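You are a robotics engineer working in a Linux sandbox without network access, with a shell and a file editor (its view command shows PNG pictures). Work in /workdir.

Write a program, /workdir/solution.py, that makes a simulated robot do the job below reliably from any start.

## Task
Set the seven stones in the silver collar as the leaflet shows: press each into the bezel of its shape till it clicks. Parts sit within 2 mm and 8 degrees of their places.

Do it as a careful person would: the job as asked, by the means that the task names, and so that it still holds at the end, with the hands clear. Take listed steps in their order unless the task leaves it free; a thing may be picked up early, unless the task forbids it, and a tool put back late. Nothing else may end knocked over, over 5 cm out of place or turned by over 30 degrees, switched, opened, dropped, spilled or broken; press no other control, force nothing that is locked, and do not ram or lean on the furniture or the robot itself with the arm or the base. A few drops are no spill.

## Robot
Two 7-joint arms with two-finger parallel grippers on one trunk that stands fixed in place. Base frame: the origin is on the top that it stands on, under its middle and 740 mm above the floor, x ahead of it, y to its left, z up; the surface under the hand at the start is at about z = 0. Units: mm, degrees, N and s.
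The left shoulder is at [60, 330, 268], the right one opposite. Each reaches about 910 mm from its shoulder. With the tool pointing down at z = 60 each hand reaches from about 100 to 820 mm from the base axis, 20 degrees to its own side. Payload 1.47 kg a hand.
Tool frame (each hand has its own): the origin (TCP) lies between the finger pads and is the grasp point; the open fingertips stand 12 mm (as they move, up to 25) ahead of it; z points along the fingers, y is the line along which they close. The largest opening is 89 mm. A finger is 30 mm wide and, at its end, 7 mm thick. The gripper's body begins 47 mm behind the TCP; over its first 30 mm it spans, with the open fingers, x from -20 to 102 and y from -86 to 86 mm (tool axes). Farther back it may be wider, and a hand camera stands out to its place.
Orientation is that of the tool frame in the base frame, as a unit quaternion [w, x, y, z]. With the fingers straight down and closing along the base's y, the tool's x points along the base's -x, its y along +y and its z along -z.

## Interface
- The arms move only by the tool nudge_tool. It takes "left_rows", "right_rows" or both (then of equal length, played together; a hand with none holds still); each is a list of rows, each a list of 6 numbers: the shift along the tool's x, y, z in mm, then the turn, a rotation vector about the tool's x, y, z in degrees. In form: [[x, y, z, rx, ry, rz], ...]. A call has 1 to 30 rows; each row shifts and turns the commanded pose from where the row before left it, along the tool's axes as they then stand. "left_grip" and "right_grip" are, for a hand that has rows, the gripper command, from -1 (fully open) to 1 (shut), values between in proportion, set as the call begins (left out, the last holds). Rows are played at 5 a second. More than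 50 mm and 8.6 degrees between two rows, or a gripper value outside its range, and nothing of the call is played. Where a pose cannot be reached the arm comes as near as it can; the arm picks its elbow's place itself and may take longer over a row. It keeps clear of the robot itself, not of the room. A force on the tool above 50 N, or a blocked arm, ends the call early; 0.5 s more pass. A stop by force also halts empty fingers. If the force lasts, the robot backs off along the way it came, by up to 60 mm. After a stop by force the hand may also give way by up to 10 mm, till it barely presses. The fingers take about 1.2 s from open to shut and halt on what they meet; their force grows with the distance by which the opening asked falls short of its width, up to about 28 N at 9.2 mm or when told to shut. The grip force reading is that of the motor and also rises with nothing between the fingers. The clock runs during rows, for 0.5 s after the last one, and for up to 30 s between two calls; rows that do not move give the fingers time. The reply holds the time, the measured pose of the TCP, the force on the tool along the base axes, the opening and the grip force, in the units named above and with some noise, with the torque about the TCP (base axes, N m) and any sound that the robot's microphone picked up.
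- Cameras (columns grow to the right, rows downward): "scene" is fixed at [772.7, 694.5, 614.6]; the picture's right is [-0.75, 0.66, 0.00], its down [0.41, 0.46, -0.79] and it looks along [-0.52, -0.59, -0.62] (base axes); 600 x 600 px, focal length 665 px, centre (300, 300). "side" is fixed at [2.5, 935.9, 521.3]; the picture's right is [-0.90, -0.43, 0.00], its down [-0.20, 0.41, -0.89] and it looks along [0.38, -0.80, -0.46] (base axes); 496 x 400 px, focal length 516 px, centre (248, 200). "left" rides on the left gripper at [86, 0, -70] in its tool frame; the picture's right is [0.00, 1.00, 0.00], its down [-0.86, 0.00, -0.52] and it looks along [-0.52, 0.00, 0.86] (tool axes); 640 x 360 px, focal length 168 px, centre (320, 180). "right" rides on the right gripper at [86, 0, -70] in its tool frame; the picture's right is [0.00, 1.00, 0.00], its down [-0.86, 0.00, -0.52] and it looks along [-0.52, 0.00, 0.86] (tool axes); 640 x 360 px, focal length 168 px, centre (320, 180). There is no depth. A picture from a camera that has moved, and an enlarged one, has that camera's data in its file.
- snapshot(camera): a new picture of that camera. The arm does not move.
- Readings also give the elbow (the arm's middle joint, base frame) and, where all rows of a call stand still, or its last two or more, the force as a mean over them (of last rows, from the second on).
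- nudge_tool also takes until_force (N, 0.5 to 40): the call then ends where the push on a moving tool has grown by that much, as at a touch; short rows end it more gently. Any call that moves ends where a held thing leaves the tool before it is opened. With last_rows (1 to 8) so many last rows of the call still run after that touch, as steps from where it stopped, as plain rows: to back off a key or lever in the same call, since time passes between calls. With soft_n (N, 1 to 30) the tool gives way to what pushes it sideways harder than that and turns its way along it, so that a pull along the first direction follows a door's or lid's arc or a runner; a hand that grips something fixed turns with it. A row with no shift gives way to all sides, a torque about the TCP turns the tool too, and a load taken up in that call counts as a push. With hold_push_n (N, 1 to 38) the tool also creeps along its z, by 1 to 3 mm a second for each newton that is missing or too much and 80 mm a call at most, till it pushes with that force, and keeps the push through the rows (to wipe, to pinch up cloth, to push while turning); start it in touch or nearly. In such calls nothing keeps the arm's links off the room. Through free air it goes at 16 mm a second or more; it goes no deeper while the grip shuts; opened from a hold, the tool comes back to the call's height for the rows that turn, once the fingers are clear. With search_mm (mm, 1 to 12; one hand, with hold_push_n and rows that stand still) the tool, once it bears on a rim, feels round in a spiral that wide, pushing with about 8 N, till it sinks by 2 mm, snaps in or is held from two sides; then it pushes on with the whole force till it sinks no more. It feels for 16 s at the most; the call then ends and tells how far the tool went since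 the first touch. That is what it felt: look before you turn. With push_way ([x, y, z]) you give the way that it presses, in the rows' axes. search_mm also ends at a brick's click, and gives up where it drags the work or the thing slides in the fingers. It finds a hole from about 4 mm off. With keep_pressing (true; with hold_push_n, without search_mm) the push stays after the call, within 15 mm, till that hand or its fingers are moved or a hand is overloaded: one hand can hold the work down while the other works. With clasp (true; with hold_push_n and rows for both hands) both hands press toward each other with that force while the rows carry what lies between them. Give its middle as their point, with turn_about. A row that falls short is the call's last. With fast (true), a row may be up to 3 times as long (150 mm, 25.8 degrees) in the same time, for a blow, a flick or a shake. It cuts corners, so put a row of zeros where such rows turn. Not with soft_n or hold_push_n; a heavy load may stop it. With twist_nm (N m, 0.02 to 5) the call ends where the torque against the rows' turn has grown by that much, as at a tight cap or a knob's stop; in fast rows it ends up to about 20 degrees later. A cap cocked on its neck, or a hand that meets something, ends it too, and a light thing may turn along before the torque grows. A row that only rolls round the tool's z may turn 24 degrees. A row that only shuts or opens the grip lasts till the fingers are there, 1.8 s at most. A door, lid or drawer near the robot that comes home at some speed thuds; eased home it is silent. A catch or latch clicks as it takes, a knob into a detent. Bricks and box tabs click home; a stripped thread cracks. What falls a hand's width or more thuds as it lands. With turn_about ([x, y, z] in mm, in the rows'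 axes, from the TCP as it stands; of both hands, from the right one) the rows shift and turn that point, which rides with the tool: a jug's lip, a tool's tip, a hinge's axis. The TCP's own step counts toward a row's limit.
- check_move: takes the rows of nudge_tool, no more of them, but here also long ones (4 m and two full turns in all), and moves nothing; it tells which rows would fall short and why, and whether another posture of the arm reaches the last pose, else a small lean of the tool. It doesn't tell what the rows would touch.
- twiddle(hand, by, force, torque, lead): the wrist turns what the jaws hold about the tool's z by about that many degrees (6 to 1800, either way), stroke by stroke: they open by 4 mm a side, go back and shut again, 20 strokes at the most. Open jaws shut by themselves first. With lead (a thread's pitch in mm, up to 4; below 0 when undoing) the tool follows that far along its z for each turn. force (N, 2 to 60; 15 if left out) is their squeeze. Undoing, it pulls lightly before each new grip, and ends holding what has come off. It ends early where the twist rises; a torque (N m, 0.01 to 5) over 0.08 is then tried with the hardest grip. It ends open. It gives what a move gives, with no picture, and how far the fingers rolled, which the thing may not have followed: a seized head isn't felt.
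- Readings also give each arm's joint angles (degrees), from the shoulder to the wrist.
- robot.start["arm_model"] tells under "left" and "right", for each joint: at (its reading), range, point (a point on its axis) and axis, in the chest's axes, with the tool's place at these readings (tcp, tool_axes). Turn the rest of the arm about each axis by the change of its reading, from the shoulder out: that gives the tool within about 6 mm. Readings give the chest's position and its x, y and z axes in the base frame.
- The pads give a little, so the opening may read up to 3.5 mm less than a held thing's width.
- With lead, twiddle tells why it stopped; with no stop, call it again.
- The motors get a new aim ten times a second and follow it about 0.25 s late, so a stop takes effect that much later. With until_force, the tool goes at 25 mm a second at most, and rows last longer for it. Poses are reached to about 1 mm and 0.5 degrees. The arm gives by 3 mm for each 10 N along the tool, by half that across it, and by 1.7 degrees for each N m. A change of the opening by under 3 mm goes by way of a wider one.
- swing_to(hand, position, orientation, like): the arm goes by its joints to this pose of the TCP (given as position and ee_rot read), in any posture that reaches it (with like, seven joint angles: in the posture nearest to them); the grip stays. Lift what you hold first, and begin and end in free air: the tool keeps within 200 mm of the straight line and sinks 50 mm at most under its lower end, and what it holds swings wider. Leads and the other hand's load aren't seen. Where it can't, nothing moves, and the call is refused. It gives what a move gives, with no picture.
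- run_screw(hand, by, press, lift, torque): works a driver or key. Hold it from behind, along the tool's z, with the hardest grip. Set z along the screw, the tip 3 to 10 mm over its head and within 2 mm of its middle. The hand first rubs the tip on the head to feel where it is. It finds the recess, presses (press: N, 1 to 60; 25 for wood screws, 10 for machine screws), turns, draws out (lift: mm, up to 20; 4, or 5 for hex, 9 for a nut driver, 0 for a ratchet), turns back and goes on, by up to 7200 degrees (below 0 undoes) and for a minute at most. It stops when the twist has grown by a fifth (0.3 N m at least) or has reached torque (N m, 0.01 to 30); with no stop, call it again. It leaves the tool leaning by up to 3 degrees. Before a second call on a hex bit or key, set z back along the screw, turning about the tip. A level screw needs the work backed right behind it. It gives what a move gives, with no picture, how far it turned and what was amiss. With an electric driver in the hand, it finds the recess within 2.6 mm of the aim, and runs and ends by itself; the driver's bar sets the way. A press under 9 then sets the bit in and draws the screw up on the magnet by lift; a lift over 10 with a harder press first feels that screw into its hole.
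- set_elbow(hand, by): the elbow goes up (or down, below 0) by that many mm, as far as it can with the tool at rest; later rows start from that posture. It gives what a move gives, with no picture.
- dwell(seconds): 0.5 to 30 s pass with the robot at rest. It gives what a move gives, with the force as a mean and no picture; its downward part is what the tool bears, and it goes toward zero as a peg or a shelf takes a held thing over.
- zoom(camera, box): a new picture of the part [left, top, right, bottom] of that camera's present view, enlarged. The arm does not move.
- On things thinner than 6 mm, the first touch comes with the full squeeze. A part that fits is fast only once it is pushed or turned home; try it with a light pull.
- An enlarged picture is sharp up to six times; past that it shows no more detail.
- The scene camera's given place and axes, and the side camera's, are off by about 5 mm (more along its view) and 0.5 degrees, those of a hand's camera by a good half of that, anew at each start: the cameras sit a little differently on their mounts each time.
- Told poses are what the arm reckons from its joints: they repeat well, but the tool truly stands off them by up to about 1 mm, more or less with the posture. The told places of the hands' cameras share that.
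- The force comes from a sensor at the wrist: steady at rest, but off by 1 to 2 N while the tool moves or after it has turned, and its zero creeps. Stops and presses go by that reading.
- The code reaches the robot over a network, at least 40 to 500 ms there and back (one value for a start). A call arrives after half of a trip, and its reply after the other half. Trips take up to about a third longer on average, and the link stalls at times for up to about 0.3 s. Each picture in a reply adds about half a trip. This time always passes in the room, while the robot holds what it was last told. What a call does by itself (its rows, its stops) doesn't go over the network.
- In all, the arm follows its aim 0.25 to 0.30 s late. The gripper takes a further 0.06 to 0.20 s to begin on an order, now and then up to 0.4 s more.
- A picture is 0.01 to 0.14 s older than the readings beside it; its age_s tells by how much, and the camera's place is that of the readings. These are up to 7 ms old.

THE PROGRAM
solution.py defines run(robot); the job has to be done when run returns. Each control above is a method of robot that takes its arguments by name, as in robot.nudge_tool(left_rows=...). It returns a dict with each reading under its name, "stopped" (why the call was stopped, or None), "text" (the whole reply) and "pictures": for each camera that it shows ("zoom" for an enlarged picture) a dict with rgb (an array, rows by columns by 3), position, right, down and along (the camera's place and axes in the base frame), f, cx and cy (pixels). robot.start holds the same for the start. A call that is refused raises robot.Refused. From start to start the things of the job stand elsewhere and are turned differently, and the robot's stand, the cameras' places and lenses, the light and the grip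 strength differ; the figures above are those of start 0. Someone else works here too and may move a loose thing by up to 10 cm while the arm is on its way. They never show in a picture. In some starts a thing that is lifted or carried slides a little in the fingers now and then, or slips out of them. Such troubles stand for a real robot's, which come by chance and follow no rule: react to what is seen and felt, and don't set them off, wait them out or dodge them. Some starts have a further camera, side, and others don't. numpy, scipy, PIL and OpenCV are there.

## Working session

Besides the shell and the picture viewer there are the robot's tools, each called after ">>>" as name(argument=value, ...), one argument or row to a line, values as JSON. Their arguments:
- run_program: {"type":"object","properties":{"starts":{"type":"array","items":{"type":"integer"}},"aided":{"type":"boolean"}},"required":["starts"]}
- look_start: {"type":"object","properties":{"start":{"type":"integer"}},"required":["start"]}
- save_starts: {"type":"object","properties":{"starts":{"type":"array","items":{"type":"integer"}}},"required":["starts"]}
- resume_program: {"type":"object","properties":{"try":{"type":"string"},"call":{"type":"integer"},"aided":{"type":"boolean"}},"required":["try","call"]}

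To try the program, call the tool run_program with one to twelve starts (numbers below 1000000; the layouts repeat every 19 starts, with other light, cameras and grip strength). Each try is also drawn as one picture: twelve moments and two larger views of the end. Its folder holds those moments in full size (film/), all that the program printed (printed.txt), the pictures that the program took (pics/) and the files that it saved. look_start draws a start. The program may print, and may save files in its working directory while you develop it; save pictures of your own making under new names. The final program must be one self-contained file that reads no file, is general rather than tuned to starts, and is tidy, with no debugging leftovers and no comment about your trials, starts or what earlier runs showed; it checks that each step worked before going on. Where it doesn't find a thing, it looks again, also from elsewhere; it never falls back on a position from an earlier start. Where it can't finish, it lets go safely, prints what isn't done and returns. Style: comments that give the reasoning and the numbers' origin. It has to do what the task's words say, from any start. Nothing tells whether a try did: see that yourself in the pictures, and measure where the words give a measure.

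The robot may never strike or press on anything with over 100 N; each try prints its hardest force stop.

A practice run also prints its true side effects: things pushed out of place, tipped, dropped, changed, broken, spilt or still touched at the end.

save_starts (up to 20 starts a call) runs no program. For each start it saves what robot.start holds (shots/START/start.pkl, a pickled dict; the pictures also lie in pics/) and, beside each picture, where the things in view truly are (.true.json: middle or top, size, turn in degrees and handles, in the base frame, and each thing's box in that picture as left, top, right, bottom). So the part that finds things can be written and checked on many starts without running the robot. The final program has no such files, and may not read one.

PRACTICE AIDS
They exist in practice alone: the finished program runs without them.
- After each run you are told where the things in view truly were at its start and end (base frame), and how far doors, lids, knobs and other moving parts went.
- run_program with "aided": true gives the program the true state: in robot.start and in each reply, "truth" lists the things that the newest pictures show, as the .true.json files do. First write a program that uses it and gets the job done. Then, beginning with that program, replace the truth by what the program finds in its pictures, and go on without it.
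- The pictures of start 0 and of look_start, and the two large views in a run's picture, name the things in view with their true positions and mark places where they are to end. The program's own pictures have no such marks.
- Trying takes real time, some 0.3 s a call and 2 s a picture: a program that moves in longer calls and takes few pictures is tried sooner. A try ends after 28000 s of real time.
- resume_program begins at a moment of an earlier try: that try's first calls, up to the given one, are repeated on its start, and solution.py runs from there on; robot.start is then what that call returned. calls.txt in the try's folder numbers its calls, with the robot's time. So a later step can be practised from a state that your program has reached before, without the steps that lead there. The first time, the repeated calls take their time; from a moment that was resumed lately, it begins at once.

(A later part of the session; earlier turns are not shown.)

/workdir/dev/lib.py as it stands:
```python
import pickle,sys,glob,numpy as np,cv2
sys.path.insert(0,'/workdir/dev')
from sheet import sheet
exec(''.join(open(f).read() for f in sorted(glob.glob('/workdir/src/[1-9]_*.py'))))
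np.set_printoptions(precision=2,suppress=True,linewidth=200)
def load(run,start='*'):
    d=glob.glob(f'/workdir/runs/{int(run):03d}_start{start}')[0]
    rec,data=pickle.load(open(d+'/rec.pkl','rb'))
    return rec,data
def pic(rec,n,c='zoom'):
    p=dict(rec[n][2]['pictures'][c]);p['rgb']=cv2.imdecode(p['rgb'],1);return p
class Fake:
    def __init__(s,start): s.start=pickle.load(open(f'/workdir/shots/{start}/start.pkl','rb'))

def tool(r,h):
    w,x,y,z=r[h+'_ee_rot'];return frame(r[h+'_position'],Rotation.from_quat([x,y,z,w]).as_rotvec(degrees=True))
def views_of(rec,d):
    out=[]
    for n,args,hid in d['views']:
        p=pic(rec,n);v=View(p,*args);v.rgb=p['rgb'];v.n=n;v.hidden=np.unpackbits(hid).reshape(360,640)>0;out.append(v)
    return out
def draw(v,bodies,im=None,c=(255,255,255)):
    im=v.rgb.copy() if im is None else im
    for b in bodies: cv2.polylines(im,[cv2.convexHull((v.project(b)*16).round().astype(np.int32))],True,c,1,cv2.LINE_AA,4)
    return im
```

```bash
cd /workdir && cat src/5_job.py
```

```text
# ---------------------------------------------------------------- the job

PUSH = 7    # N: a stone clicks at about 4; much more makes the collar creep


class Job:
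    def __init__(self, robot):
        self.link = Link(robot)
        self.arms = [Arm(self.link, "left"), Arm(self.link, "right")]
        self.arm = self.arms[0]     # one works at a time, the other rests
        self.site = None

    def fly(self, pose):
        if self.site is None or not self.arm.go(pose, self.site):
            self.arm.soar(pose)

    def use(self, arm):
        if arm is not self.arm:
            self.fly(self.arm.aloft())
            self.arm = arm
        if abs(arm.joints[2]) > 70:     # the upper arm winds up on long swings, and then runs into its stops
            self.fly(arm.aloft())
            with suppress(Setback):
                arm.untwist()

    # Finding things

    def outlooks(self):
        """Pictures of the table from aloft: one from each hand, then more and more from other places."""
        views = []
        for terms in ((280, 0, 90), (380, -60, 0), (280, 0, 0), (500, -35, -60)):
            for arm in sorted(self.arms, key=lambda arm: arm is not self.arm):
                self.use(arm)
                self.fly(arm.aloft(*terms))
                views.append(arm.look(lattice([0, 850], [0, 1.6 * arm.shoulder[1]], [0])))
                arm.note_room(views[-1])
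            yield views

    def set_up(self):
        for views in self.outlooks():
            collar = find_board(views)
            leaflet = None if collar is None else find_leaflet(views, collar)
            if leaflet is not None:
                self.site = self.site or Site(collar, leaflet, [arm.shoulder for arm in self.arms])
                self.site.collar, self.site.leaflet = collar, leaflet
                if all(self.calibrate(arm) for arm in self.arms[::-1]):
                    self.site.stones.clear()
                    self.site.note_stones(views)
                    return
        raise Setback("the collar and its leaflet were not found")

    def collar_views(self, rolls):
        arm, site = self.arm, self.site
        middle = place(site.collar, [35, 0, 0])[:2]
        for roll in np.array(rolls) * np.sign(arm.shoulder[1]):
            yaw = bearing(middle - arm.shoulder) + roll
            if arm.go(level(*middle - 40 * heading(yaw), 115, yaw) @ DOWN, site):
                yield arm.look(place(site.collar, at_height(PLATE[PLATE[:, 0] < 95], 0)))

    def calibrate(self, arm):
        """Seen from all round, the bezels give both the collar's pose and the camera's true place."""
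        self.use(arm)
        site = self.site
        views = list(self.collar_views([110, 35, -35, -110]))
        if len(views) < 2:
            return False
        for view in views:
            view.hidden |= view.cover(site.set_stones())

        def to_cameras(x):
            collar = site.collar @ level(x[0], x[1], 0, x[2])
            return [inv(frame(x[3:6], x[6:9])) @ view.from_base @ frame(slack[:3]) @ collar @ frame(turn=slack[3:])
                    for view, slack in zip(views, x[9:].reshape(-1, 6))]

        spread = [10, 10, 5, 4, 4, 4, .2, .2, .2] + [.1, .1, .1, .02, .02, .02] * len(views)
        walls = [seat.wall for seat in SEATS]
        x, share = fit_edges(views, walls, to_cameras, spread, (9, 7, 5, 3, 1.5, .8, .8), gold_edge)
        if share < .5:
            return False
        site.collar = site.board = site.collar @ level(x[0], x[1], 0, x[2])
        arm.mount = arm.mount @ frame(x[3:6], x[6:9])
        site.redraw()
        return True

    def choose(self, kind):
        """The most promising loose stone of a kind. If none is known, search from aloft, then on the board."""
        site = self.site
        searches = self.outlooks()
        while not any(stone.kind == kind for stone in site.stones):
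            views = next(searches, None)
            if views is None:
                site.stones.append(Stone(kind, place(site.board, [*BOARD.mean(0), 6])))
            else:
                site.note_stones(views[-2:])
        return min((stone for stone in site.stones if stone.kind == kind),
                   key=lambda stone: (stone.tries // 2, -stone.weight))

    def viewpoints(self, middle):
        """Poses over a stone that have it in view, each with the camera's side and a cost."""
        arm = self.arm
        outward = bearing(middle[:2] - arm.shoulder)
        for back, roll in product((15, -25, 60, 110), range(-120, 121, 20)):
            way = heading(outward + roll)
            out = middle[:2] + back * way - arm.shoulder
            pose = arm.from_terms([norm(out), bearing(out), max(middle[2], 12) + 62 + .4 * abs(back),
                                   wrap(outward + roll - bearing(out)), 0, arm.easy_lean(norm(out))])
            u, v = arm.lens.pixels(place(inv(pose @ arm.camera), middle)) - arm.lens.centre
            if abs(u) < 200 and -140 < v < 0 or abs(u) < 30 and 0 <= v < 90:   # above or between the fingers
                eye = (pose @ arm.camera)[:3, 3]
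                blocked = sum(self.site.headroom(np.linspace(foot, eye, 60)[2:20]) < 0
                              for foot in middle + at_height(15 * NORMALS[::4], -3))
                yield pose, roll, abs(back - 15) + 40 * blocked

    def hover(self, stone, before=None):
        """Go to a viewpoint, about 80 degrees round from the one before. Returns the camera's side."""
        arm, site = self.arm, self.site
        now = arm.to_terms(arm.pose)[3]

        def cost(option):
            _, roll, own = option
            if before is None:      # each new try begins from another side
                return own + .2 * abs(roll - now) + .5 * abs(abs(roll) - (40 + 40 * stone.tries) % 120)
            return own + 2 * abs(abs(roll - before) - 80) + .2 * abs(roll)

        site.redraw(without=stone)
        for pose, roll, _ in sorted(self.viewpoints(stone.middle), key=cost):
            if ((before is None or abs(roll - before) >= 40)
                    and arm.can_hold(pose, site, hand_points(OPEN, 30), 8) and arm.go(pose, site)):
                return roll
        raise Setback(f"the {arm.side} hand gets no view of the {stone.kind} stone")

    def close_up(self, stone):
        """A picture of a loose stone. The board's top is higher than one on the table, so it may hide a part."""
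        view = self.arm.look(stone.middle + lattice([-20, 20], [-20, 20], [0]))
        if not self.site.on_board(stone.middle, 0):
            view.hidden |= view.cover([place(self.site.board, at_height(BOARD, BOARD_TOP - FLOOR))])
        return view

    def study(self, stone):
        """See what lies around the stone by now, then measure it from two sides."""
        arm, site = self.arm, self.site
        roll = self.hover(stone)
        site.note_stones([arm.look(stone.middle + lattice([-120, 120], [-120, 120], [0]))], stone.middle)
        if stone not in site.stones:
            raise Setback(f"the {stone.kind} stone is not where it was expected")
        views = [self.close_up(stone)]
        self.hover(stone, roll)
        views.append(self.close_up(stone))
        site.note_mats(views, stone)
        site.redraw(without=stone)
        # Glare and mirroring can spoil a view, but a poor fit is taken only once other sides have been tried.
        pose = measure_stone(views, stone.kind, stone.middle, site, .5 if stone.tries < 2 else .35)
        if pose is None:
            raise Setback(f"the {stone.kind} stone's outline is unclear")
        stone.middle = place(pose, BODY[stone.kind]).mean(0)
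        return pose

    # Handling a stone

    def pick(self, stone, grasp):
        arm, site = self.arm, self.site
        site.misses.append(grasp.tool)      # struck out again once the stone is up
        arm.nudge(STILL, grasp.opening)
        arm.must_go(withdrawn(grasp.tool, APPROACH), site, grasp.opening)
        pose = recheck_stone(self.close_up(stone), stone.kind, grasp.tool @ grasp.hold)
        if pose is None:
            raise Setback(f"the {stone.kind} stone no longer lies as it was measured")
        if not all(arm.feel_to(withdrawn(grasp.tool_for(pose), height)) for height in (5, 0)):
            raise Setback(f"the fingers met something beside the {stone.kind} stone")
        arm.nudge(STILL, 0)
        hold = inv(arm.pose) @ pose
        hold[1, 3] = grasp.hold[1, 3]       # the fingers centre it
        arm.grasp = replace(grasp, tool=arm.pose, hold=hold)
        site.stones.remove(stone)
        arm.travel(arm.line(arm.grasp.lifted(), 12))
        site.misses.pop()
        if site.seat_under(stone.kind, pose):   # it may have popped as it came out
            self.link.count_anew()

    def line_up(self, seat):
        """The tool's pose for this seat. Stone and bezel are measured in the same
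        picture, so that the arm's and the camera's errors cancel."""
        arm, site, grasp = self.arm, self.site, self.arm.grasp
        arm.must_go(sighting_pose(grasp.tool_for(site.collar @ seat.pose)), site)
        view = arm.look(np.vstack([place(site.collar @ seat.pose, at_height(32 * NORMALS, 0)),
                                   place(arm.pose @ grasp.hold, 1.4 * BODY[seat.kind])]))
        # The pads set the heading of all but the teardrop, which they hold by its round belly.
        held = recheck_stone(view, seat.kind, arm.pose @ grasp.hold, may_turn=seat.kind == "teardrop")
        if held is None or abs(arm.opening - grasp.width) > 1.5:
            raise Setback(f"the {seat.kind} stone sits badly in the fingers")
        grasp.hold = inv(arm.pose) @ held
        view.hidden |= view.cover([place(held, BODY[seat.kind])] + site.set_stones())
        collar = recheck_collar(view, site.collar, seat)
        if collar is None:
            raise Setback("the bezels are not where they were")
        site.collar = collar
        return grasp.tool_for(collar @ seat.pose)

    def insert(self, seat):
        """Put the held stone into its bezel's mouth, let go, and press it home."""
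        arm = self.arm
        for _ in range(3):
            goal = self.line_up(seat)
            arm.travel(arm.line(raised(goal, 20)) + [raised(goal, height) for height in (16, 12, 9)])
            arm.travel(arm.line(raised(goal, RIM + 1.5), 2))
            arm.press(PUSH)
            if arm.pose[2, 3] - goal[2, 3] > RIM / 2 and not self.link.clicked:
                arm.press(PUSH + 3, search_mm=3)    # only when needed, as it drags the collar about
            if arm.pose[2, 3] - goal[2, 3] < RIM - 1 or self.link.clicked:
                pose = arm.pose @ arm.grasp.hold
                self.press_home(self.release(), pose, seat)
                return
            arm.rise(goal[2, 3] + 20)
        raise Setback(f"the {seat.kind} stone stays on its bezel's rim")

    def press_on(self, pose, force):
        """Press on the dome of a stone in a bezel with the shut fingertips."""
        arm = self.arm
        home = level(*pose[:2, 3], FLOOR + TOP + tip_length(0), bearing(arm.pose[:, 0])) @ DOWN
        arm.nudge(STILL, 0)
        arm.must_go(raised(home, 8), self.site, 0)
        arm.press(force)
        arm.rise()

    def press_home(self, stone, pose, seat):
        """Press till the stone has clicked and has stayed so with the hand lifted off."""
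        link, site = self.link, self.site
        for force in (PUSH, 1.5 * PUSH, 2.5 * PUSH):
            self.press_on(pose, force)
            if link.clicked:
                break
        for other in site.filled:
            if link.pops and not link.clicked:      # it may have been another stone that popped
                self.press_on(site.collar @ other.pose, PUSH)
        clicked = link.clicked
        link.count_anew()
        if not clicked:
            raise Setback(f"the {seat.kind} stone has not clicked")
        site.stones.remove(stone)
        site.filled.append(seat)
        site.redraw()

    def release(self):
        """Let go and rise. Returns the stone, listed where it should lie now."""
        arm, site, grasp = self.arm, self.site, self.arm.grasp
        middle = place(arm.pose @ grasp.hold, BODY[grasp.kind]).mean(0)
        middle[2] = site.heights[site.cells(middle)] + TOP / 2
        site.stones.append(Stone(grasp.kind, middle))
        arm.let_go()
        arm.rise()
        return site.stones[-1]

    def lay_down(self, goal):
        self.arm.must_go(raised(goal, 20), self.site)
        self.arm.feel_to(raised(goal, -.5))
        self.release()

    def tip_over(self, stone, start, end):
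        arm = self.arm
        arm.nudge(STILL, 0)
        arm.must_go(raised(start, APPROACH), self.site, 0)
        if not (arm.feel_to(start) and arm.feel_to(end)):
            raise Setback(f"the {stone.kind} stone does not tip over")
        stone.middle[:2] += (end - start)[:2, 3]
        arm.rise()

    def recover(self):
        """After a setback, get the hand empty and clear: a stone goes on the disc, or else straight down."""
        arm, site = self.arm, self.site
        with suppress(Setback):
            if arm.holding:
                arm.rise()
                goal = spot_on_disc(replace(arm.grasp, tool=arm.pose), arm.joints, arm, site)
                if goal is not None:
                    self.lay_down(goal)
        with suppress(Setback):
            if arm.holding:
                arm.feel_to(raised(arm.pose, -site.headroom(place(arm.pose, arm.grasp.points()))))
        with suppress(Setback):
            if arm.grasp:
                self.release()
            arm.rise()

    # The whole

    def arm_for(self, stone):
        """The nearer arm (on the board, the one that is out); at every third try the other, if it gets there."""
        reach = {arm: norm(stone.middle[:2] - arm.shoulder) for arm in self.arms}
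        lead = 400 * self.site.on_board(stone.middle, 0)
        first, other = sorted(self.arms, key=lambda arm: reach[arm] - lead * (arm is self.arm))
        return other if stone.tries % 3 == 2 and reach[first] > 200 and reach[other] < 750 else first

    def advance(self, kind):
        """Take one stone a step further: into its bezel, or else onto its base or the disc."""
        site = self.site
        stone = self.choose(kind)
        try:
            self.use(self.arm_for(stone))
            pose = self.study(stone)
        finally:
            stone.tries += 1
        # A stone that lies down in a bezel is pressed once more; else it gets a better look on the disc.
        seat = site.seat_under(kind, pose)
        if seat and stone.tries == 1 and pose[2, 3] < FLOOR + RIM / 2 and tilt_of(pose) < 8:
            self.press_home(stone, pose, seat)
        elif not seat and (plan := plan_setting(kind, pose, self.arm, site)):
            self.pick(stone, plan[0])
            self.insert(plan[1])
        elif stone.tries % 3 and (plan := plan_tipping(kind, pose, self.arm, site)):
            self.tip_over(stone, *plan)
        elif plan := plan_laying(kind, pose, self.arm, site):
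            self.pick(stone, plan[0])
            self.lay_down(plan[1] @ plan[0].hold @ inv(self.arm.grasp.hold))
        else:
            raise Setback(f"the {self.arm.side} hand finds no grip on the {kind} stone")

    def inspect(self):
        """Look at the finished collar; a seat counts as empty again if its stone shows from no side."""
        doubtful = list(self.site.filled)
        for view in self.collar_views([0, 60, -60]):
            for seat in list(doubtful):
                if view.stone_mask(seat.kind)[view.cover([place(self.site.collar, seat.stone)])].mean() > .5:
                    doubtful.remove(seat)
            if not doubtful:
                return True
        self.site.filled = [seat for seat in self.site.filled if seat not in doubtful]
        return False

    def set_all(self):
        rounds = [0] * len(SEATS)
        while len(self.site.filled) < len(SEATS) or not self.inspect():
            kind = next(seat.kind for seat in SEATS if seat not in self.site.filled)
            rounds[len(self.site.filled)] += 1
            if max(rounds) > 25:
                raise Setback(f"the next {kind} stone could not be set")
            try:
                if rounds[len(self.site.filled)] % 8 == 0:      # something else may have been moved
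                    self.set_up()
                self.advance(kind)
            except Setback as setback:
                print(f"Trying again: {setback}.")
                self.recover()


def run(robot):
    job = Job(robot)
    try:
        job.set_up()
        job.set_all()
        print("All seven stones are set.")
    except Setback as setback:
        unset = [seat.kind for seat in SEATS if job.site is None or seat not in job.site.filled]
        print(f"Not done: {setback}. Not set: {', '.join(unset) or 'none'}.")
        job.recover()
    with suppress(Setback):
        job.fly(job.arm.aloft())
```

```bash
cd /workdir && cat src/3_arm.py
```

```text
# ---------------------------------------------------------------- the workplace

@dataclass(eq=False)
class Stone:
    """A loose stone: where it was last seen, how well, and how often it was tried there."""
    kind: str
    middle: np.ndarray
    weight: float = np.inf
    tries: int = 0


class Site:
    """What stands where, and a map of heights over the table with a cell for each mm."""
    CORNER, CELLS = np.array([-200, -1000]), (1300, 2000)

    def __init__(self, collar, leaflet, shoulders):
        self.collar = self.board = collar       # the collar has a little play on its board
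        self.leaflet, self.shoulders = leaflet, shoulders
        self.filled, self.stones = [], []
        self.misses = []        # the tool's poses in grasps that failed
        self.mats = np.zeros(self.CELLS, np.float32)
        self.heights = None
        self.redraw()

    def free_seats(self, kind):
        return [seat for seat in SEATS if seat.kind == kind and seat not in self.filled]

    def seat_under(self, kind, pose):
        """The free seat in or on which a stone lies, if any."""
        for seat in self.free_seats(kind):
            if norm((self.collar @ seat.pose - pose)[:2, 3]) < 8:
                return seat
        return None

    def set_stones(self):
        return [place(self.collar, seat.stone) for seat in self.filled]

    def in_reach(self, point):
        return point[0] > -30 and min(norm(point[:2] - shoulder) for shoulder in self.shoulders) < 900

    def on_board(self, point, margin):
        local = place(inv(self.board), point)[:2]
        return bool(np.all((local > BOARD.min(0) - margin) & (local < BOARD.max(0) + margin)))

    def board_block(self):
        return place(self.board, np.vstack([at_height(BOARD, -FLOOR), at_height(BOARD, 0)]))

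    def cells(self, points):
        index = np.round(np.asarray(points)[..., :2] - self.CORNER).astype(int)
        index = np.clip(index, 0, np.array(self.CELLS) - 1)
        return index[..., 0], index[..., 1]

    def note_stones(self, views, near=None):
        """Bring the list of loose stones up to date, everywhere or only around a point."""
        fresh = []
        for kind, middle, weight in sorted((found for view in views for found in spot_stones(view, self)),
                                           key=lambda found: -found[2]):
            if near is not None and norm(middle - near) > 170:      # farther off, the view is too flat
                continue
            # Two stones are never closer than a round one is wide.
            same = [stone for stone in fresh + self.stones if stone.kind == kind and norm(stone.middle - middle) < 17]
            stone = same[0] if same else Stone(kind, middle)
            if stone not in fresh:
                stone.middle, stone.weight = middle, weight
                fresh.append(stone)
        unseen = [stone for stone in self.stones if stone not in fresh]
        # Only close by does unseen mean gone; on the table, the board may be hiding it.
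        self.stones = fresh + [stone for stone in unseen if near is None
                               or norm(stone.middle - near) > (120 if self.on_board(stone.middle, 0) else 70)
                               or not any(view.shows(stone.middle) for view in views)]

    def note_mats(self, views, stone):
        """Tell mat from bare table around a stone, and fill in what the stone hides."""
        span = np.arange(-45, 46)
        points = lattice(span, span, [MAT_TOP / 2]) + np.r_[np.round(stone.middle[:2]), 0]
        mat = table = 0
        for view in views:
            own = cv2.dilate(view.stone_mask(stone.kind).astype(np.uint8), None,
                             iterations=int(2 * view.scale_at(stone.middle)) + 1) > 0
            pixels = view.project(points)
            mat = mat + np.nan_to_num(view.read(view.likeness(PAPER, .12) * ~own, pixels))
            table = table + np.nan_to_num(view.read(view.likeness(TABLE, .12) * ~own, pixels))
        lead = (mat - table).reshape(len(span), -1)
        lead = cv2.GaussianBlur(lead, (0, 0), 1) + .1 * cv2.GaussianBlur(lead, (0, 0), 7)
        self.mats[self.cells(points)] = MAT_TOP * (lead.ravel() > 0)

    def redraw(self, without=None):
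        """Draw the height map anew, leaving out the stone that is being handled."""
        plate = np.minimum(PLATE, [DISC_MIDDLE[0] + 2, np.inf])
        shapes = [(place(self.board, at_height(outline, 0)), top) for outline, top in (
            (BOARD, BOARD_TOP), (plate, FLOOR), (DISC_MIDDLE + (DISC_RADIUS + 6) * NORMALS, DISC_TOP),
            (PINS[0], FLOOR + RIM), (PINS[1], FLOOR + RIM))]
        shapes += [(place(self.collar, seat.wall), FLOOR + RIM) for seat in SEATS]
        shapes += [(place(self.collar, seat.stone), FLOOR + TOP) for seat in self.filled]
        shapes += [(stone.middle[:2] + (np.ptp(OUTLINE[stone.kind][:, 0]) / 2 + 3) * NORMALS, stone.middle[2] + 10)
                   for stone in self.stones if stone is not without]
        self.heights = self.mats.copy()
        for points, top in sorted(shapes, key=lambda shape: shape[1]):
            corners = np.stack(self.cells(points)[::-1], 1).astype(np.int32)
            cv2.fillConvexPoly(self.heights, cv2.convexHull(corners), float(top))

    def headroom(self, points):
        """The least height of these points over what lies beneath them."""
        return (points[:, 2] - self.heights[self.cells(points)]).min()

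    def ground_around(self, body):
        """The heights around each of a body's points; edges in the map may be 3 off."""
        return np.array([self.heights[self.cells(body[:, :2] + 3 * way)] for way in NORMALS[::6]])

    def misfit_to_ground(self, body):
        """How far a body surely floats over, or is sunk in, the ground."""
        ground = self.ground_around(body)
        floating, sunk = (body[:, 2] - ground.max(0)).min(), (ground.min(0) - body[:, 2]).max()
        seats = place(self.collar, [seat.pose[:3, 3] for seat in SEATS])
        in_bezel = norm(seats - body.mean(0), axis=1).min() < 16    # the map has the bezels solid
        return max(floating, sunk - RIM * in_bezel, 0)

    def height_over_ground(self, body):
        """The height of a body's lowest point over the level that it seems to rest on; 0 if none."""
        gap = min(body[:, 2].min() - np.unique(self.ground_around(body)), key=abs)
        return gap if abs(gap) < 3.5 else 0

    def leaflet_gap(self, points):
        x, y, z = place(inv(self.leaflet), points).T
        before = (z * LEAFLET_RUN - x * LEAFLET_TOP) / np.hypot(LEAFLET_RUN, LEAFLET_TOP)
        section = np.max([before, -x, x - LEAFLET_DEPTH, z - LEAFLET_TOP, 0 * x], 0)
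        return np.hypot(section, np.maximum(abs(y) - LEAFLET_HALF, 0)).min()

    def clear_of_robot(self, points):
        """Whether the points keep off the arms' columns and the post between them."""
        low = points[points[:, 2] < 330]
        girth = np.interp(low[:, 2], [15, 50], [72, 88])    # as near as the robot itself lets the hand come
        columns = [(shoulder, girth) for shoulder in self.shoulders] + [(0, 50)]
        return all(np.all(norm(low[:, :2] - axis, axis=1) > radius) for axis, radius in columns)


# ---------------------------------------------------------------- the arms

STILL = [[0.0] * 6]


class Link:
    """The robot's controls, and a count of what its microphone has heard.

    A stone snaps into its bezel, and pops if it comes loose again.
    """

    def __init__(self, robot):
        self.robot = robot
        self.snaps = self.pops = 0

    def call(self, control, **arguments):
        try:
            reply = getattr(self.robot, control)(**arguments)
        except self.robot.Refused as refusal:
            raise Setback(f"the robot refused: {refusal}") from refusal
        heard = str(reply.get("heard", ""))
        self.snaps += heard.count("snap") + heard.count("click")
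        self.pops += heard.count("pop")
        return reply

    @property
    def clicked(self):
        return self.snaps > self.pops

    def count_anew(self):
        self.snaps = self.pops = 0


class Arm:
    """One arm: its readings, its camera, and paths that keep off the things on the table.

    Paths are straight in the arm's own terms (reach, swing about the shoulder, height,
    roll of the camera away from outward, two tilts). So the hand goes round the arm's
    column, and the wrist never rolls through its stop, which lies toward the shoulder.
    """

    def __init__(self, link, side):
        start = link.robot.start
        self.call, self.side, self.reply = link.call, side, start
        self.grasp = None
        model = start["arm_model"][side]
        chest = np.eye(4)
        chest[:3] = np.c_[np.transpose(start["chest axes"]), start["chest position"]]
        self.zero, self.limits = np.array(model["at"]), np.array(model["range"])
        self.points, self.axes = place(chest, model["point"]), np.array(model["axis"]) @ chest[:3, :3].T
        self.zero_tool = np.eye(4)
        self.zero_tool = inv(self.links(self.joints)[2]) @ self.pose    # so that the model gives the present pose
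        self.shoulder = self.points[0, :2]
        self.roll_sign = -np.sign(self.axes[6] @ self.zero_tool[:3, 2])
        self.berth = 0      # how far it may swing out of the other arm's way
        self.lens = View(start["pictures"][side])
        # The camera's told place on the tool, and the correction that calibration finds for it.
        self.camera, self.mount = inv(self.pose) @ self.lens.pose, np.eye(4)
        self.table_tint = self.find_table_tint(self.lens)

    @staticmethod
    def find_table_tint(view):
        """The table is the greenest large surface below the hand."""
        pixels = view.project(lattice(np.arange(100, 600, 10), np.arange(-420, 420, 10), [0]))
        tints = np.stack([view.read(view.tint[..., c], pixels) for c in range(3)], 1)
        tints = tints[np.isfinite(tints[:, 0])]
        paleness = tints[:, 0] + tints[:, 1]
        return np.median(tints[paleness < np.percentile(paleness, 10) + .12], 0)

    def note_room(self, view):
        """The arm swings outward only over more table: past its edge there may be a wall."""
        beside = lattice(np.arange(100, 500, 10), [self.shoulder[1] + 180 * np.sign(self.shoulder[1])], [0])
        if np.mean(view.read(view.likeness(TABLE), view.project(beside)) > .4) > .3:
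            self.berth = 25

    # Readings

    @property
    def pose(self):
        w, x, y, z = self.reply[self.side + "_ee_rot"]
        return frame(self.reply[self.side + "_position"], Rotation.from_quat([x, y, z, w]).as_rotvec(degrees=True))

    @property
    def joints(self):
        return np.array(self.reply[self.side + "_joint angles"], float)

    @property
    def opening(self):
        return self.reply[self.side + "_grip_width"]

    @property
    def holding(self):
        return self.grasp is not None and self.opening > TOP - 2     # no stone is thinner than it is high

    def look(self, points):
        """A new picture, enlarged to hold these points; it is sharp up to six times."""
        size = np.array(self.lens.hidden.shape[::-1])
        pixels = np.clip(self.lens.pixels(place(inv(self.pose @ self.camera @ self.mount), points)), 0, size)
        half = size / 2 * np.clip((np.ptp(pixels, axis=0) / size).max(), 1 / 6, .9)
        middle = np.clip((pixels.min(0) + pixels.max(0)) / 2, half, size - half)
        reply = self.call("zoom", camera=self.side, box=np.r_[middle - half, middle + half].round(2).tolist())
        view = View(reply["pictures"]["zoom"], self.table_tint, self.mount)
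        view.hidden = view.cover([place(self.pose, block) for block in finger_blocks(self.opening)])
        return view

    # Planning

    def to_terms(self, pose):
        out = pose[:2, 3] - self.shoulder
        local = level(0, 0, 0, -bearing(out)) @ pose
        tilt = turn_onto([0, 0, -1], local[:3, 2])
        return np.r_[norm(out), bearing(out), pose[2, 3], bearing((frame(turn=-tilt) @ local)[:, 0]), tilt[:2]]

    def from_terms(self, terms):
        reach, swing, z, roll, *tilt = terms
        return level(*self.shoulder, 0, swing) @ frame((reach, 0, z), (*tilt, 0)) @ level(0, 0, 0, roll) @ DOWN

    def aloft(self, reach=280, swing=0, roll=90):
        """A pose far above all that stands on the table, by default the one to rest in.

        The angles count away from the other arm, the swing from the arm's berth.
        """
        side = np.sign(self.shoulder[1])
        return self.from_terms([reach, side * (self.berth + swing), 420, side * roll, 0, 0])

    @staticmethod
    def easy_lean(reach):
        """Upright, the elbow is folded at a reach of 235 and straight at 700; beyond, the hand leans."""
        return .235 * max(260 - reach, 0) - min(.28 * max(reach - 680, 0), 50)

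    def strain(self, pose):
        """How awkward a pose is, in degrees of lean or their worth; infinite if out of the question."""
        reach, _, _, roll, *tilt = self.to_terms(pose)
        if abs(roll) > 150 or norm(tilt) > 64:
            return np.inf
        return norm(np.subtract(tilt, [0, self.easy_lean(reach)])) + (roll / 30) ** 2

    def links(self, joints):
        """The joints' points and axes and the tool's pose at these angles."""
        moved, points, axes = np.eye(4), [], []
        for point, axis, angle in zip(self.points, self.axes, joints - self.zero):
            points.append(place(moved, point))
            axes.append(moved[:3, :3] @ axis)
            joint = frame(turn=axis * angle)
            joint[:3, 3] = point - joint[:3, :3] @ point
            moved = moved @ joint
        return np.array(points), np.array(axes), moved @ self.zero_tool

    def posture(self, pose, joints, site):
        """The angles near these that give the pose with the elbow up; None if strained or unclear."""
        for _ in range(12):
            points, axes, tool = self.links(joints)
            turn = cv2.Rodrigues(pose[:3, :3] @ tool[:3, :3].T)[0].ravel()
            miss = np.r_[(pose[:3, 3] - tool[:3, 3]) / 200, turn]     # 200 mm weigh as one radian
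            if norm(miss) < .005:
                break
            slope = np.vstack([np.cross(axes, tool[:3, 3] - points).T / 200, axes.T])
            back = slope.T @ inv(slope @ slope.T + 1e-3 * np.eye(6))
            relax = -.1 * np.radians(joints) * [0, 0, 1, 0, 0, 0, 0]
            change = back @ miss + relax - back @ slope @ relax
            joints = joints + np.degrees(change) * min(1, .4 / abs(change).max())
        else:
            return None
        if np.any(joints < self.limits[:, 0] + 6) or np.any(joints > self.limits[:, 1] - 6):
            return None
        wrist = place(pose, [0, 0, -247])
        spine = np.vstack([np.linspace(points[3], points[4], 8), np.linspace(wrist, points[6], 3)])
        return joints if site.leaflet_gap(spine) > 75 else None     # the links are up to 60 in radius

    def follow(self, poses, joints, site, hand, headroom):
        """The angles after going through these poses; None if the arm can't, or the hand's points touch."""
        for pose in poses:
            points = place(pose, hand)
            if site.leaflet_gap(points) < 8 or site.headroom(points) < headroom or not site.clear_of_robot(points):
                return None
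        for pose in poses:
            joints = self.posture(pose, joints, site)
            if joints is None:
                break
        return joints

    def easy_joints(self, terms):
        """The angles at this swing and roll with the elbow up and the hand upright at mid reach."""
        return np.array([terms[1] * np.sign(self.axes[0, 2]), -10, 0, 143, 0, 47, terms[3] * self.roll_sign])

    def can_hold(self, pose, site, hand, headroom):
        """A quick test of one pose, come to from an easy upright one."""
        terms = self.to_terms(pose)
        easy = np.r_[380, terms[1], 150, terms[3], 0, 0]
        joints = self.easy_joints(terms)
        halfway = self.posture(self.from_terms((easy + terms) / 2), joints, site)
        return self.follow([pose], joints if halfway is None else halfway, site, hand, headroom) is not None

    def stretch(self, corners):
        """Poses along straight lines between terms, well within a row (50 mm, 8.6 degrees) of each other."""
        poses = []
        for a, b in zip(corners, corners[1:]):
            coarse = [self.from_terms(terms) for terms in np.linspace(a, b, 7)]
            steps = np.array([step_between(p, q) for p, q in zip(coarse, coarse[1:])])
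            pace = 25 if self.grasp else 40
            count = 6 * max(norm(steps[:, :3], axis=1).max() / pace, norm(steps[:, 3:], axis=1).max() / 8)
            poses += [self.from_terms(terms) for terms in np.linspace(a, b, int(count) + 2)[1:]]
        return poses

    def route(self, start, goal, joints, site, hand):
        """A clear path and the angles at its end, or None: direct, else drawn in and then also higher."""
        a, b = self.to_terms(start), self.to_terms(goal)
        ways = [[]]
        for z in (0, 150, 340):
            near_a, near_b = (np.r_[290, end[1], max(end[2], z), end[3], 0, 0] for end in (a, b))
            over_a, over_b = (np.r_[end[:2], max(end[2] + 30, z), end[3:]] for end in (a, b))
            ways += [[over_a, over_b], [near_a], [near_b], [near_a, near_b]]
        for way in ways:
            poses = self.stretch([a, *way, b])
            end = self.follow(poses, joints, site, hand, 4)
            if end is not None:
                return poses, end
        return None

    def rows_for(self, poses):
        """Rows count from the measured pose, so that the arm's steady lag of about 1 drops out of short moves."""
        return [step_between(a, b).tolist() for a, b in zip([self.pose] + poses, poses)]

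    def confirms(self, poses):
        """Whether the robot itself finds all these poses in reach."""
        picks = np.unique(np.linspace(0, len(poses) - 1, 30).round().astype(int))
        with suppress(Setback):
            reply = self.call("check_move", **{self.side + "_rows": self.rows_for([poses[i] for i in picks])})
            return "fall short" not in reply["text"]
        return False

    # Moving

    def nudge(self, rows, opening=None, **options):
        """Play rows. Returns whether they were played to the end."""
        if opening is not None:
            options[self.side + "_grip"] = float(np.clip(1 - 2 * opening / OPEN, -1, 1))
        self.reply = self.call("nudge_tool", **{self.side + "_rows": rows}, **options)
        if self.grasp and not self.holding:
            raise Setback(f"the {self.grasp.kind} stone is no longer in the fingers")
        return not self.reply["stopped"]

    def distance_to(self, pose):
        return norm(self.pose[:3, 3] - pose[:3, 3])

    def travel(self, poses, opening=None):
        for first in range(0, len(poses), 29):
            part = poses[first:first + 29]
            if not self.nudge(self.rows_for(part) + STILL, opening) or self.distance_to(part[-1]) > 10:
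                raise Setback(f"the {self.side} arm did not get there ({self.reply['stopped'] or 'out of reach'})")

    def line(self, goal, pace=20):
        step = step_between(self.pose, goal)
        count = int(max(norm(step[:3]) / pace, norm(step[3:]) / 6)) + 1
        return [self.pose @ frame(step[:3] * i / count, step[3:] * i / count) for i in range(1, count + 1)]

    def feel_to(self, goal):
        """Go slowly, ending at a touch (5 N is clear of the sensor's noise). Returns whether it got about there."""
        return self.nudge(self.rows_for(self.line(goal, 3.5)) + STILL, until_force=5) or self.distance_to(goal) < 2

    def press(self, force, **options):
        self.nudge(STILL * 8, hold_push_n=force, **options)

    def let_go(self):
        """Open just enough to be free of the stone: there may be other stones close by."""
        self.grasp = None
        self.nudge(STILL, self.opening + RELEASE)

    def rise(self, z=80):
        if self.pose[2, 3] < z - 3:
            self.travel(self.line(withdrawn(self.pose, z - self.pose[2, 3])))

    def raise_elbow(self):
        """As the hand rolls, the arm lets its elbow sag to one side, where there may be a wall."""
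        points = self.links(self.joints)[0]
        across = heading(bearing(points[4, :2] - self.shoulder) + 90)
        if abs((points[3, :2] - self.shoulder) @ across) > 45:
            with suppress(Setback):
                self.reply = self.call("set_elbow", hand=self.side, by=150)

    def soar(self, goal):
        """Go to a pose aloft while the room is still unknown: elbow up, then straight up."""
        self.raise_elbow()
        start = self.to_terms(self.pose)
        start[3] = self.roll_sign * self.joints[6] + wrap(start[3] - self.roll_sign * self.joints[6])
        above = np.r_[start[:2], max(start[2], 360), start[3:]]
        self.travel(self.stretch([start, above, self.to_terms(goal)]), OPEN)

    def untwist(self):
        """Take the easy posture again; only for a hand that is aloft."""
        self.reply = self.call("swing_to", hand=self.side, position=self.reply[self.side + "_position"],
                               orientation=self.reply[self.side + "_ee_rot"],
                               like=self.easy_joints(self.to_terms(self.pose)).tolist())

    def go(self, goal, site, opening=OPEN):
        """Go there by a clear path. Returns False, with the hand unmoved, if there is none."""
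        self.raise_elbow()
        hand = self.grasp.points() if self.grasp else hand_points(opening)
        found = self.route(self.pose, goal, self.joints, site, hand)
        if found is None or not self.confirms(found[0]):
            return False
        for part in np.array_split(found[0], len(found[0]) // 10 + 1):
            self.travel(list(part), None if self.grasp else opening)
            self.raise_elbow()
        return True

    def must_go(self, goal, site, opening=OPEN):
        if not self.go(goal, site, opening):
            raise Setback(f"the {self.side} arm finds no clear path")
```

```bash
cd /workdir && cat src/4_grasp.py; cat dev/build.sh; cat dev/sub.py; cat dev/t7.py; cat dev/sp
```

```text
# ---------------------------------------------------------------- grasps

APPROACH = 40   # this much higher, the open fingertips are above all the stones, set ones too
LEANS = range(-35, 61, 5)   # about the line of closing; beyond, the camera or the gripper's body meets the ground
FALL = 5        # the most that a stone may be let fall, where the fingers' corners keep it off the ground


@dataclass
class Grasp:
    kind: str
    tool: np.ndarray    # the tool's pose as it grips
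    hold: np.ndarray    # the stone's pose in the tool's frame
    width: float
    opening: float      # before it grips

    def points(self):
        return np.vstack([hand_points(self.width), place(self.hold, BODY[self.kind])])

    def tool_for(self, stone_pose):
        return stone_pose @ inv(self.hold)

    def lifted(self):
        """High enough for the stone to pass over those that are set."""
        return withdrawn(self.tool, max(FLOOR + TOP + 9 - place(self.tool, self.points())[:, 2].min(), 15))


def sighting_pose(tool):
    """Up and back from a pose in a bezel, so far that the camera sees the bezel ahead of the stone."""
    return frame(np.r_[-25 * heading(bearing(tool[:, 0])), 22]) @ tool


def pinches(kind):
    """The ways to pinch a stone's wall: a frame between the two lines of touch, at the
    height of the stone's centre of mass; the width; and how far the lines are staggered."""
    for angle in range(0, 360, 15):
        spun = level(0, 0, 0, angle)
        along, across = (OUTLINE[kind] @ spun[:2, :2]).T
        touch = [along[abs(across - end) < .05].mean() for end in (across.min(), across.max())]
        if np.ptp(touch) < .45 * np.ptp(across):    # within the pads' friction
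            middle = spun @ frame((np.mean(touch), (across.min() + across.max()) / 2, 5.5))
            yield middle, round(np.ptp(across), 1), np.ptp(touch)


def bite(hold, width, stagger):
    """How much of the wall's height the pads cover, on the worse side; hold is that of a pinch's frame."""
    lines = place(hold, lattice([-stagger / 2, stagger / 2], [0], np.arange(.1, WALL, .2) - 5.5))
    beyond = np.maximum([abs(lines[:, 0]) - 11, lines[:, 2] - tip_length(width) + 4], 0)
    return .2 * (norm(beyond, axis=0) < 4).reshape(2, -1).sum(1).min()


def fall_from(grasp, lean):
    """How far the stone falls if it is let go at this lean, with a corner of the fingers 1 over the ground."""
    up = (DOWN @ frame(turn=(0, lean, 0)))[2, :3]
    lowest = (place(grasp.hold, BODY[grasp.kind]) @ up).min()
    return max(lowest - (finger_points(grasp.width, grasp.width, 1.2) @ up).min() + 1, 0)


def alike(a, b):
    """Whether two poses of the tool put the fingers in about the same places."""
    return norm(a[:3, 3] - b[:3, 3]) < 20 and abs(a[:3, 1] @ b[:3, 1]) > .9 and a[:3, 2] @ b[:3, 2] > .97


def grasps_for(kind, pose, arm, site, tilt_to_lay=0):
    """Grasps that the arm can get to with the fingers clear, best first, each with the arm's angles there.

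    They allow the stone to be let go at that tilt or less. For a tilt of 0 they are firm and
    fit for pressing: squarely across the stone's narrowest width, and upright on it.
    """
    options, firm = [], tilt_to_lay == 0
    for number, (middle, width, stagger) in enumerate(pinches(kind)):
        if firm and (stagger > 1 or width > np.ptp(OUTLINE[kind][:, 1]) + .3):
            continue
        for lean in [0] if firm else range(-180, 180, 5):
            axes = DOWN @ frame(turn=(0, lean, 0)) @ frame((0, 0, -tip_length(width)))
            rough = pose @ middle @ axes
            strain = arm.strain(rough)
            lean_to_lay = lean - np.clip(lean, -tilt_to_lay, tilt_to_lay)
            if strain > 90 or abs(rough[2, 1]) > .55 or not LEANS[0] <= lean_to_lay <= LEANS[-1]:
                continue
            # The narrower the pinch, the less a stone tends to twist out of it.
            strain += 6 * width + lean_to_lay ** 2 / 90 + 40 * sum(alike(rough, miss) for miss in site.misses)
            # At a depth of 0.9 the fingertips are 4.6 over the stone's base, 1 clear of a rim.
            for aside, depth in product((0, 5, -5, 10, -10), (.9, .2) if firm else (3.8, 2.6, 1.4, .3)):
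                tool = axes @ frame((aside, 0, depth + stagger / 2 * abs(axes[0, 2])))
                grasp = Grasp(kind, pose @ middle @ tool, inv(middle @ tool), width, width)
                held, fall = bite(inv(tool), width, stagger), fall_from(grasp, lean_to_lay)
                cost = strain + stagger + 1.5 * abs(aside) - 8 * min(held, 6) + .1 * abs(lean) + 15 * fall
                if held > 1.9 and fall < FALL:
                    # Room inside and outside the open fingers is welcome, but not a must.
                    options += [(cost - 3 * play - 5 * margin, (number, lean), margin,
                                 replace(grasp, opening=width + play))
                                for play, margin in ((10, 4.5), (10, 1.2), (5, 1.2))]
    ruled_out = set()
    for _, attitude, margin, grasp in sorted(options, key=lambda option: option[0]):
        fingers = finger_points(grasp.width, grasp.opening, margin)
        if attitude in ruled_out or site.headroom(place(grasp.tool, fingers)) < .8:
            continue
        hand, over = hand_points(grasp.opening), withdrawn(grasp.tool, APPROACH)
        found = (all(arm.can_hold(tool, site, hand, 0) for tool in (grasp.tool, over, grasp.lifted()))
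                 and arm.route(arm.pose, over, arm.joints, site, hand))
        if found and arm.confirms(found[0][::4] + [over, grasp.tool, grasp.lifted()]):
            yield grasp, found[1]
        else:
            ruled_out.add(attitude)


def can_deliver(grasp, joints, goal, over, arm, site):
    """Whether the held stone can be brought, by way of the pose over, to where the tool is at goal."""
    return (site.headroom(place(goal, finger_points(grasp.width, grasp.width + RELEASE, 1.2))) > .5
            and all(arm.can_hold(tool, site, hand_points(grasp.width), 0) for tool in (goal, over))
            and arm.route(grasp.lifted(), over, joints, site, grasp.points()) is not None)


def plan_setting(kind, pose, arm, site):
    """A grasp and a seat into which it takes the stone; or None."""
    for grasp, joints in islice(grasps_for(kind, pose, arm, site), 12):
        options = []
        for seat, spin in product(site.free_seats(kind), range(0, 360, SYMMETRY[kind])):
            spun = replace(grasp, hold=grasp.hold @ level(0, 0, 0, spin))
            goal = spun.tool_for(site.collar @ seat.pose)
            options.append((arm.strain(goal) + .05 * norm(goal[:3, 3] - pose[:3, 3]), spun, seat, goal))
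        for cost, spun, seat, goal in sorted(options, key=lambda option: option[0]):
            if cost < np.inf and can_deliver(spun, joints, goal, sighting_pose(goal), arm, site):
                return spun, seat
    return None


def plan_tipping(kind, pose, arm, site):
    """Two poses between which the shut fingers push a stone from its side onto its base; or None.

    Touched at two thirds of its height, it topples once that point has gone 9 ahead and 4 up.
    """
    body = place(pose, BODY[kind])
    foot, height = body[:, 2].min(), np.ptp(body[:, 2])
    middle = level(*body.mean(0)[:2], foot + height * 2 / 3 + tip_length(0), bearing(pose[:, 2]))
    landing = site.heights[site.cells(place(middle, [-height, 0, 0]))]
    if abs(tilt_of(pose) - 90) > 15 or abs(landing - foot) > 7:
        return None
    for hand in sorted((level(0, 0, 0, turn) @ DOWN for turn in (90, -90)), key=lambda hand: arm.strain(middle @ hand)):
        # The dome stands 4 before this middle and a finger is 7 thick, so the stroke begins 5 clear.
        stroke = [middle @ frame(shift) @ hand for shift in ((16, 0, -2), (-4, 0, 4))]
        if all(arm.can_hold(tool, site, hand_points(0), 2) for tool in stroke):
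            return stroke
    return None


def spot_on_disc(grasp, joints, arm, site, tilt_to_lay=180):
    """The tool's pose for laying the held stone on the disc; or None.

    Let go at a tilt of up to 35, a stone settles on its base. On its side it
    stands only if let go within about 10 degrees of that, and so on its dome.
    """
    options = []
    for yaw, lean in product(range(0, 360, 15), LEANS):
        tool = site.board @ level(*DISC_MIDDLE, 0, yaw) @ DOWN @ frame(turn=(0, lean, 0))
        pose = tool @ grasp.hold
        tilt, fall = tilt_of(pose), fall_from(grasp, lean)
        if fall < FALL and tilt < tilt_to_lay + 13 and (tilt < 38 or 78 < tilt < 93 or tilt > 168):
            body = place(pose, BODY[grasp.kind])
            if 78 < tilt < 93:      # next, the hand will lean toward the dome, which it does best sideways
                unturned = wrap(bearing(pose[:, 2]) - bearing(tool[:2, 3] - arm.shoulder) - 90, 180)
            else:                   # the wrist may not get round to every heading of the teardrop
                unturned = wrap(bearing(pose[:, 0]) - bearing(site.collar[:, 0])) * (grasp.kind == "teardrop")
            for aside in [(0, 0), *32 * NORMALS[::8]]:
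                shift = np.r_[tool[:2, 3] - body.mean(0)[:2] + aside, DISC_TOP + fall - body[:, 2].min()]
                goal = frame(shift) @ tool
                options.append((arm.strain(goal) + 2 * tilt + 15 * fall + (unturned / 30) ** 2 + norm(aside), goal))
    for cost, goal in sorted(options, key=lambda option: option[0]):
        if cost < np.inf and can_deliver(grasp, joints, goal, raised(goal, 20), arm, site):
            return goal
    return None


def plan_laying(kind, pose, arm, site):
    """A grasp, and the tool's pose in which it lays the stone on the disc; or None.

    The hand leans only so far, so a stone that is upside down is put on its side first.
    Where there is no room to lean, it goes to the disc the way it lies.
    """
    for tilt_to_lay in (25, 90, 180)[:1 + round(tilt_of(pose) / 90)]:
        for grasp, joints in islice(grasps_for(kind, pose, arm, site, tilt_to_lay), 40):
            goal = spot_on_disc(grasp, joints, arm, site, tilt_to_lay)
            if goal is not None:
                return grasp, goal
    return None


cd /workdir; cat src/[1-9]_*.py | grep -v "#DBG" > solution.py
[ "$1" = final ] || cat src/hooks.py >> solution.py
python3 -m py_compile solution.py
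python3 dev/lint.py
def sub(f,a,b,n=1):
    import glob
    f=glob.glob('/workdir/src/'+f+'*')[0]
    s=open(f).read(); assert s.count(a)>=1,(f,a); open(f,'w').write(s.replace(a,b) if n==0 else s.replace(a,b,n))
from lib import *
import os
f='rcases.pkl';C=pickle.load(open(f,'rb')) if os.path.exists(f) else {}
for d in sorted(glob.glob('/workdir/runs/*/rec.pkl')):
    k=d.split('/')[-2];r,s=k.split('_start')
    if k in C or int(r)<11: continue
    rec,data=load(r,s);C[k]=[(d,{n:rec[n] for n,_,_ in d['views']}) for d in data if 'pose' in d and d['truth'] and norm((d['tool']-d['pose'])[:3,3])<40]
pickle.dump(C,open(f,'wb'))
S={}
for k,L in C.items():
    for d,rec in L:
        if d['truth']['tilt']>90: continue
        kind=d['kind'];t=d['truth'];row=[]
        for mask in (1,0):
            v=views_of(rec,d)[0]
            if not mask: v.hidden[:]=False
            for turn in (FIXED,6):
                r,sh=refine_stone([v],kind,d['pose'],SLIDING[:5]+[turn],(3,2,1.2,.7,.7))
                row+=[sh,wrap(bearing(r[:,0])-t['yaw']-(45 if kind=='square' else 90),SYMMETRY[kind])]
        S.setdefault(kind,[]).append(row)
        if kind!='round' and abs(np.array(row[1::2])).max()>3: print(k,v.n,kind,np.array(row))
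for k,a in S.items(): a=np.array(a);print(k,len(a),a.mean(0),a.std(0))
#!/bin/bash
grep -E "STONE|PLAN lay|PLAN set.*hold|PLAN tip|\] SET |SETBACK in adv|FLIP|CRASH" /workdir/runs/$(printf %03d $1)_start$2/log.txt | sed -E 's/ +/ /g; s/array//g; s/cpu.*//; s/hold \[[^]]*\]//; s/SETBACK in advance the/!!/; s/np.float64//g; s/\.[0-9]*( |\]|,)/\1/g; s/[()'"'"']//g; s/ [0-9]+s\]/]/; s/truetilt/T/; s/tooltilt/tt/; s/ +,/,/g; s/ +/ /g; s/-0\b/0/g; s/err \[ ?0 0 0 ?\] //; s/STONE //' | cut -c1-130
```

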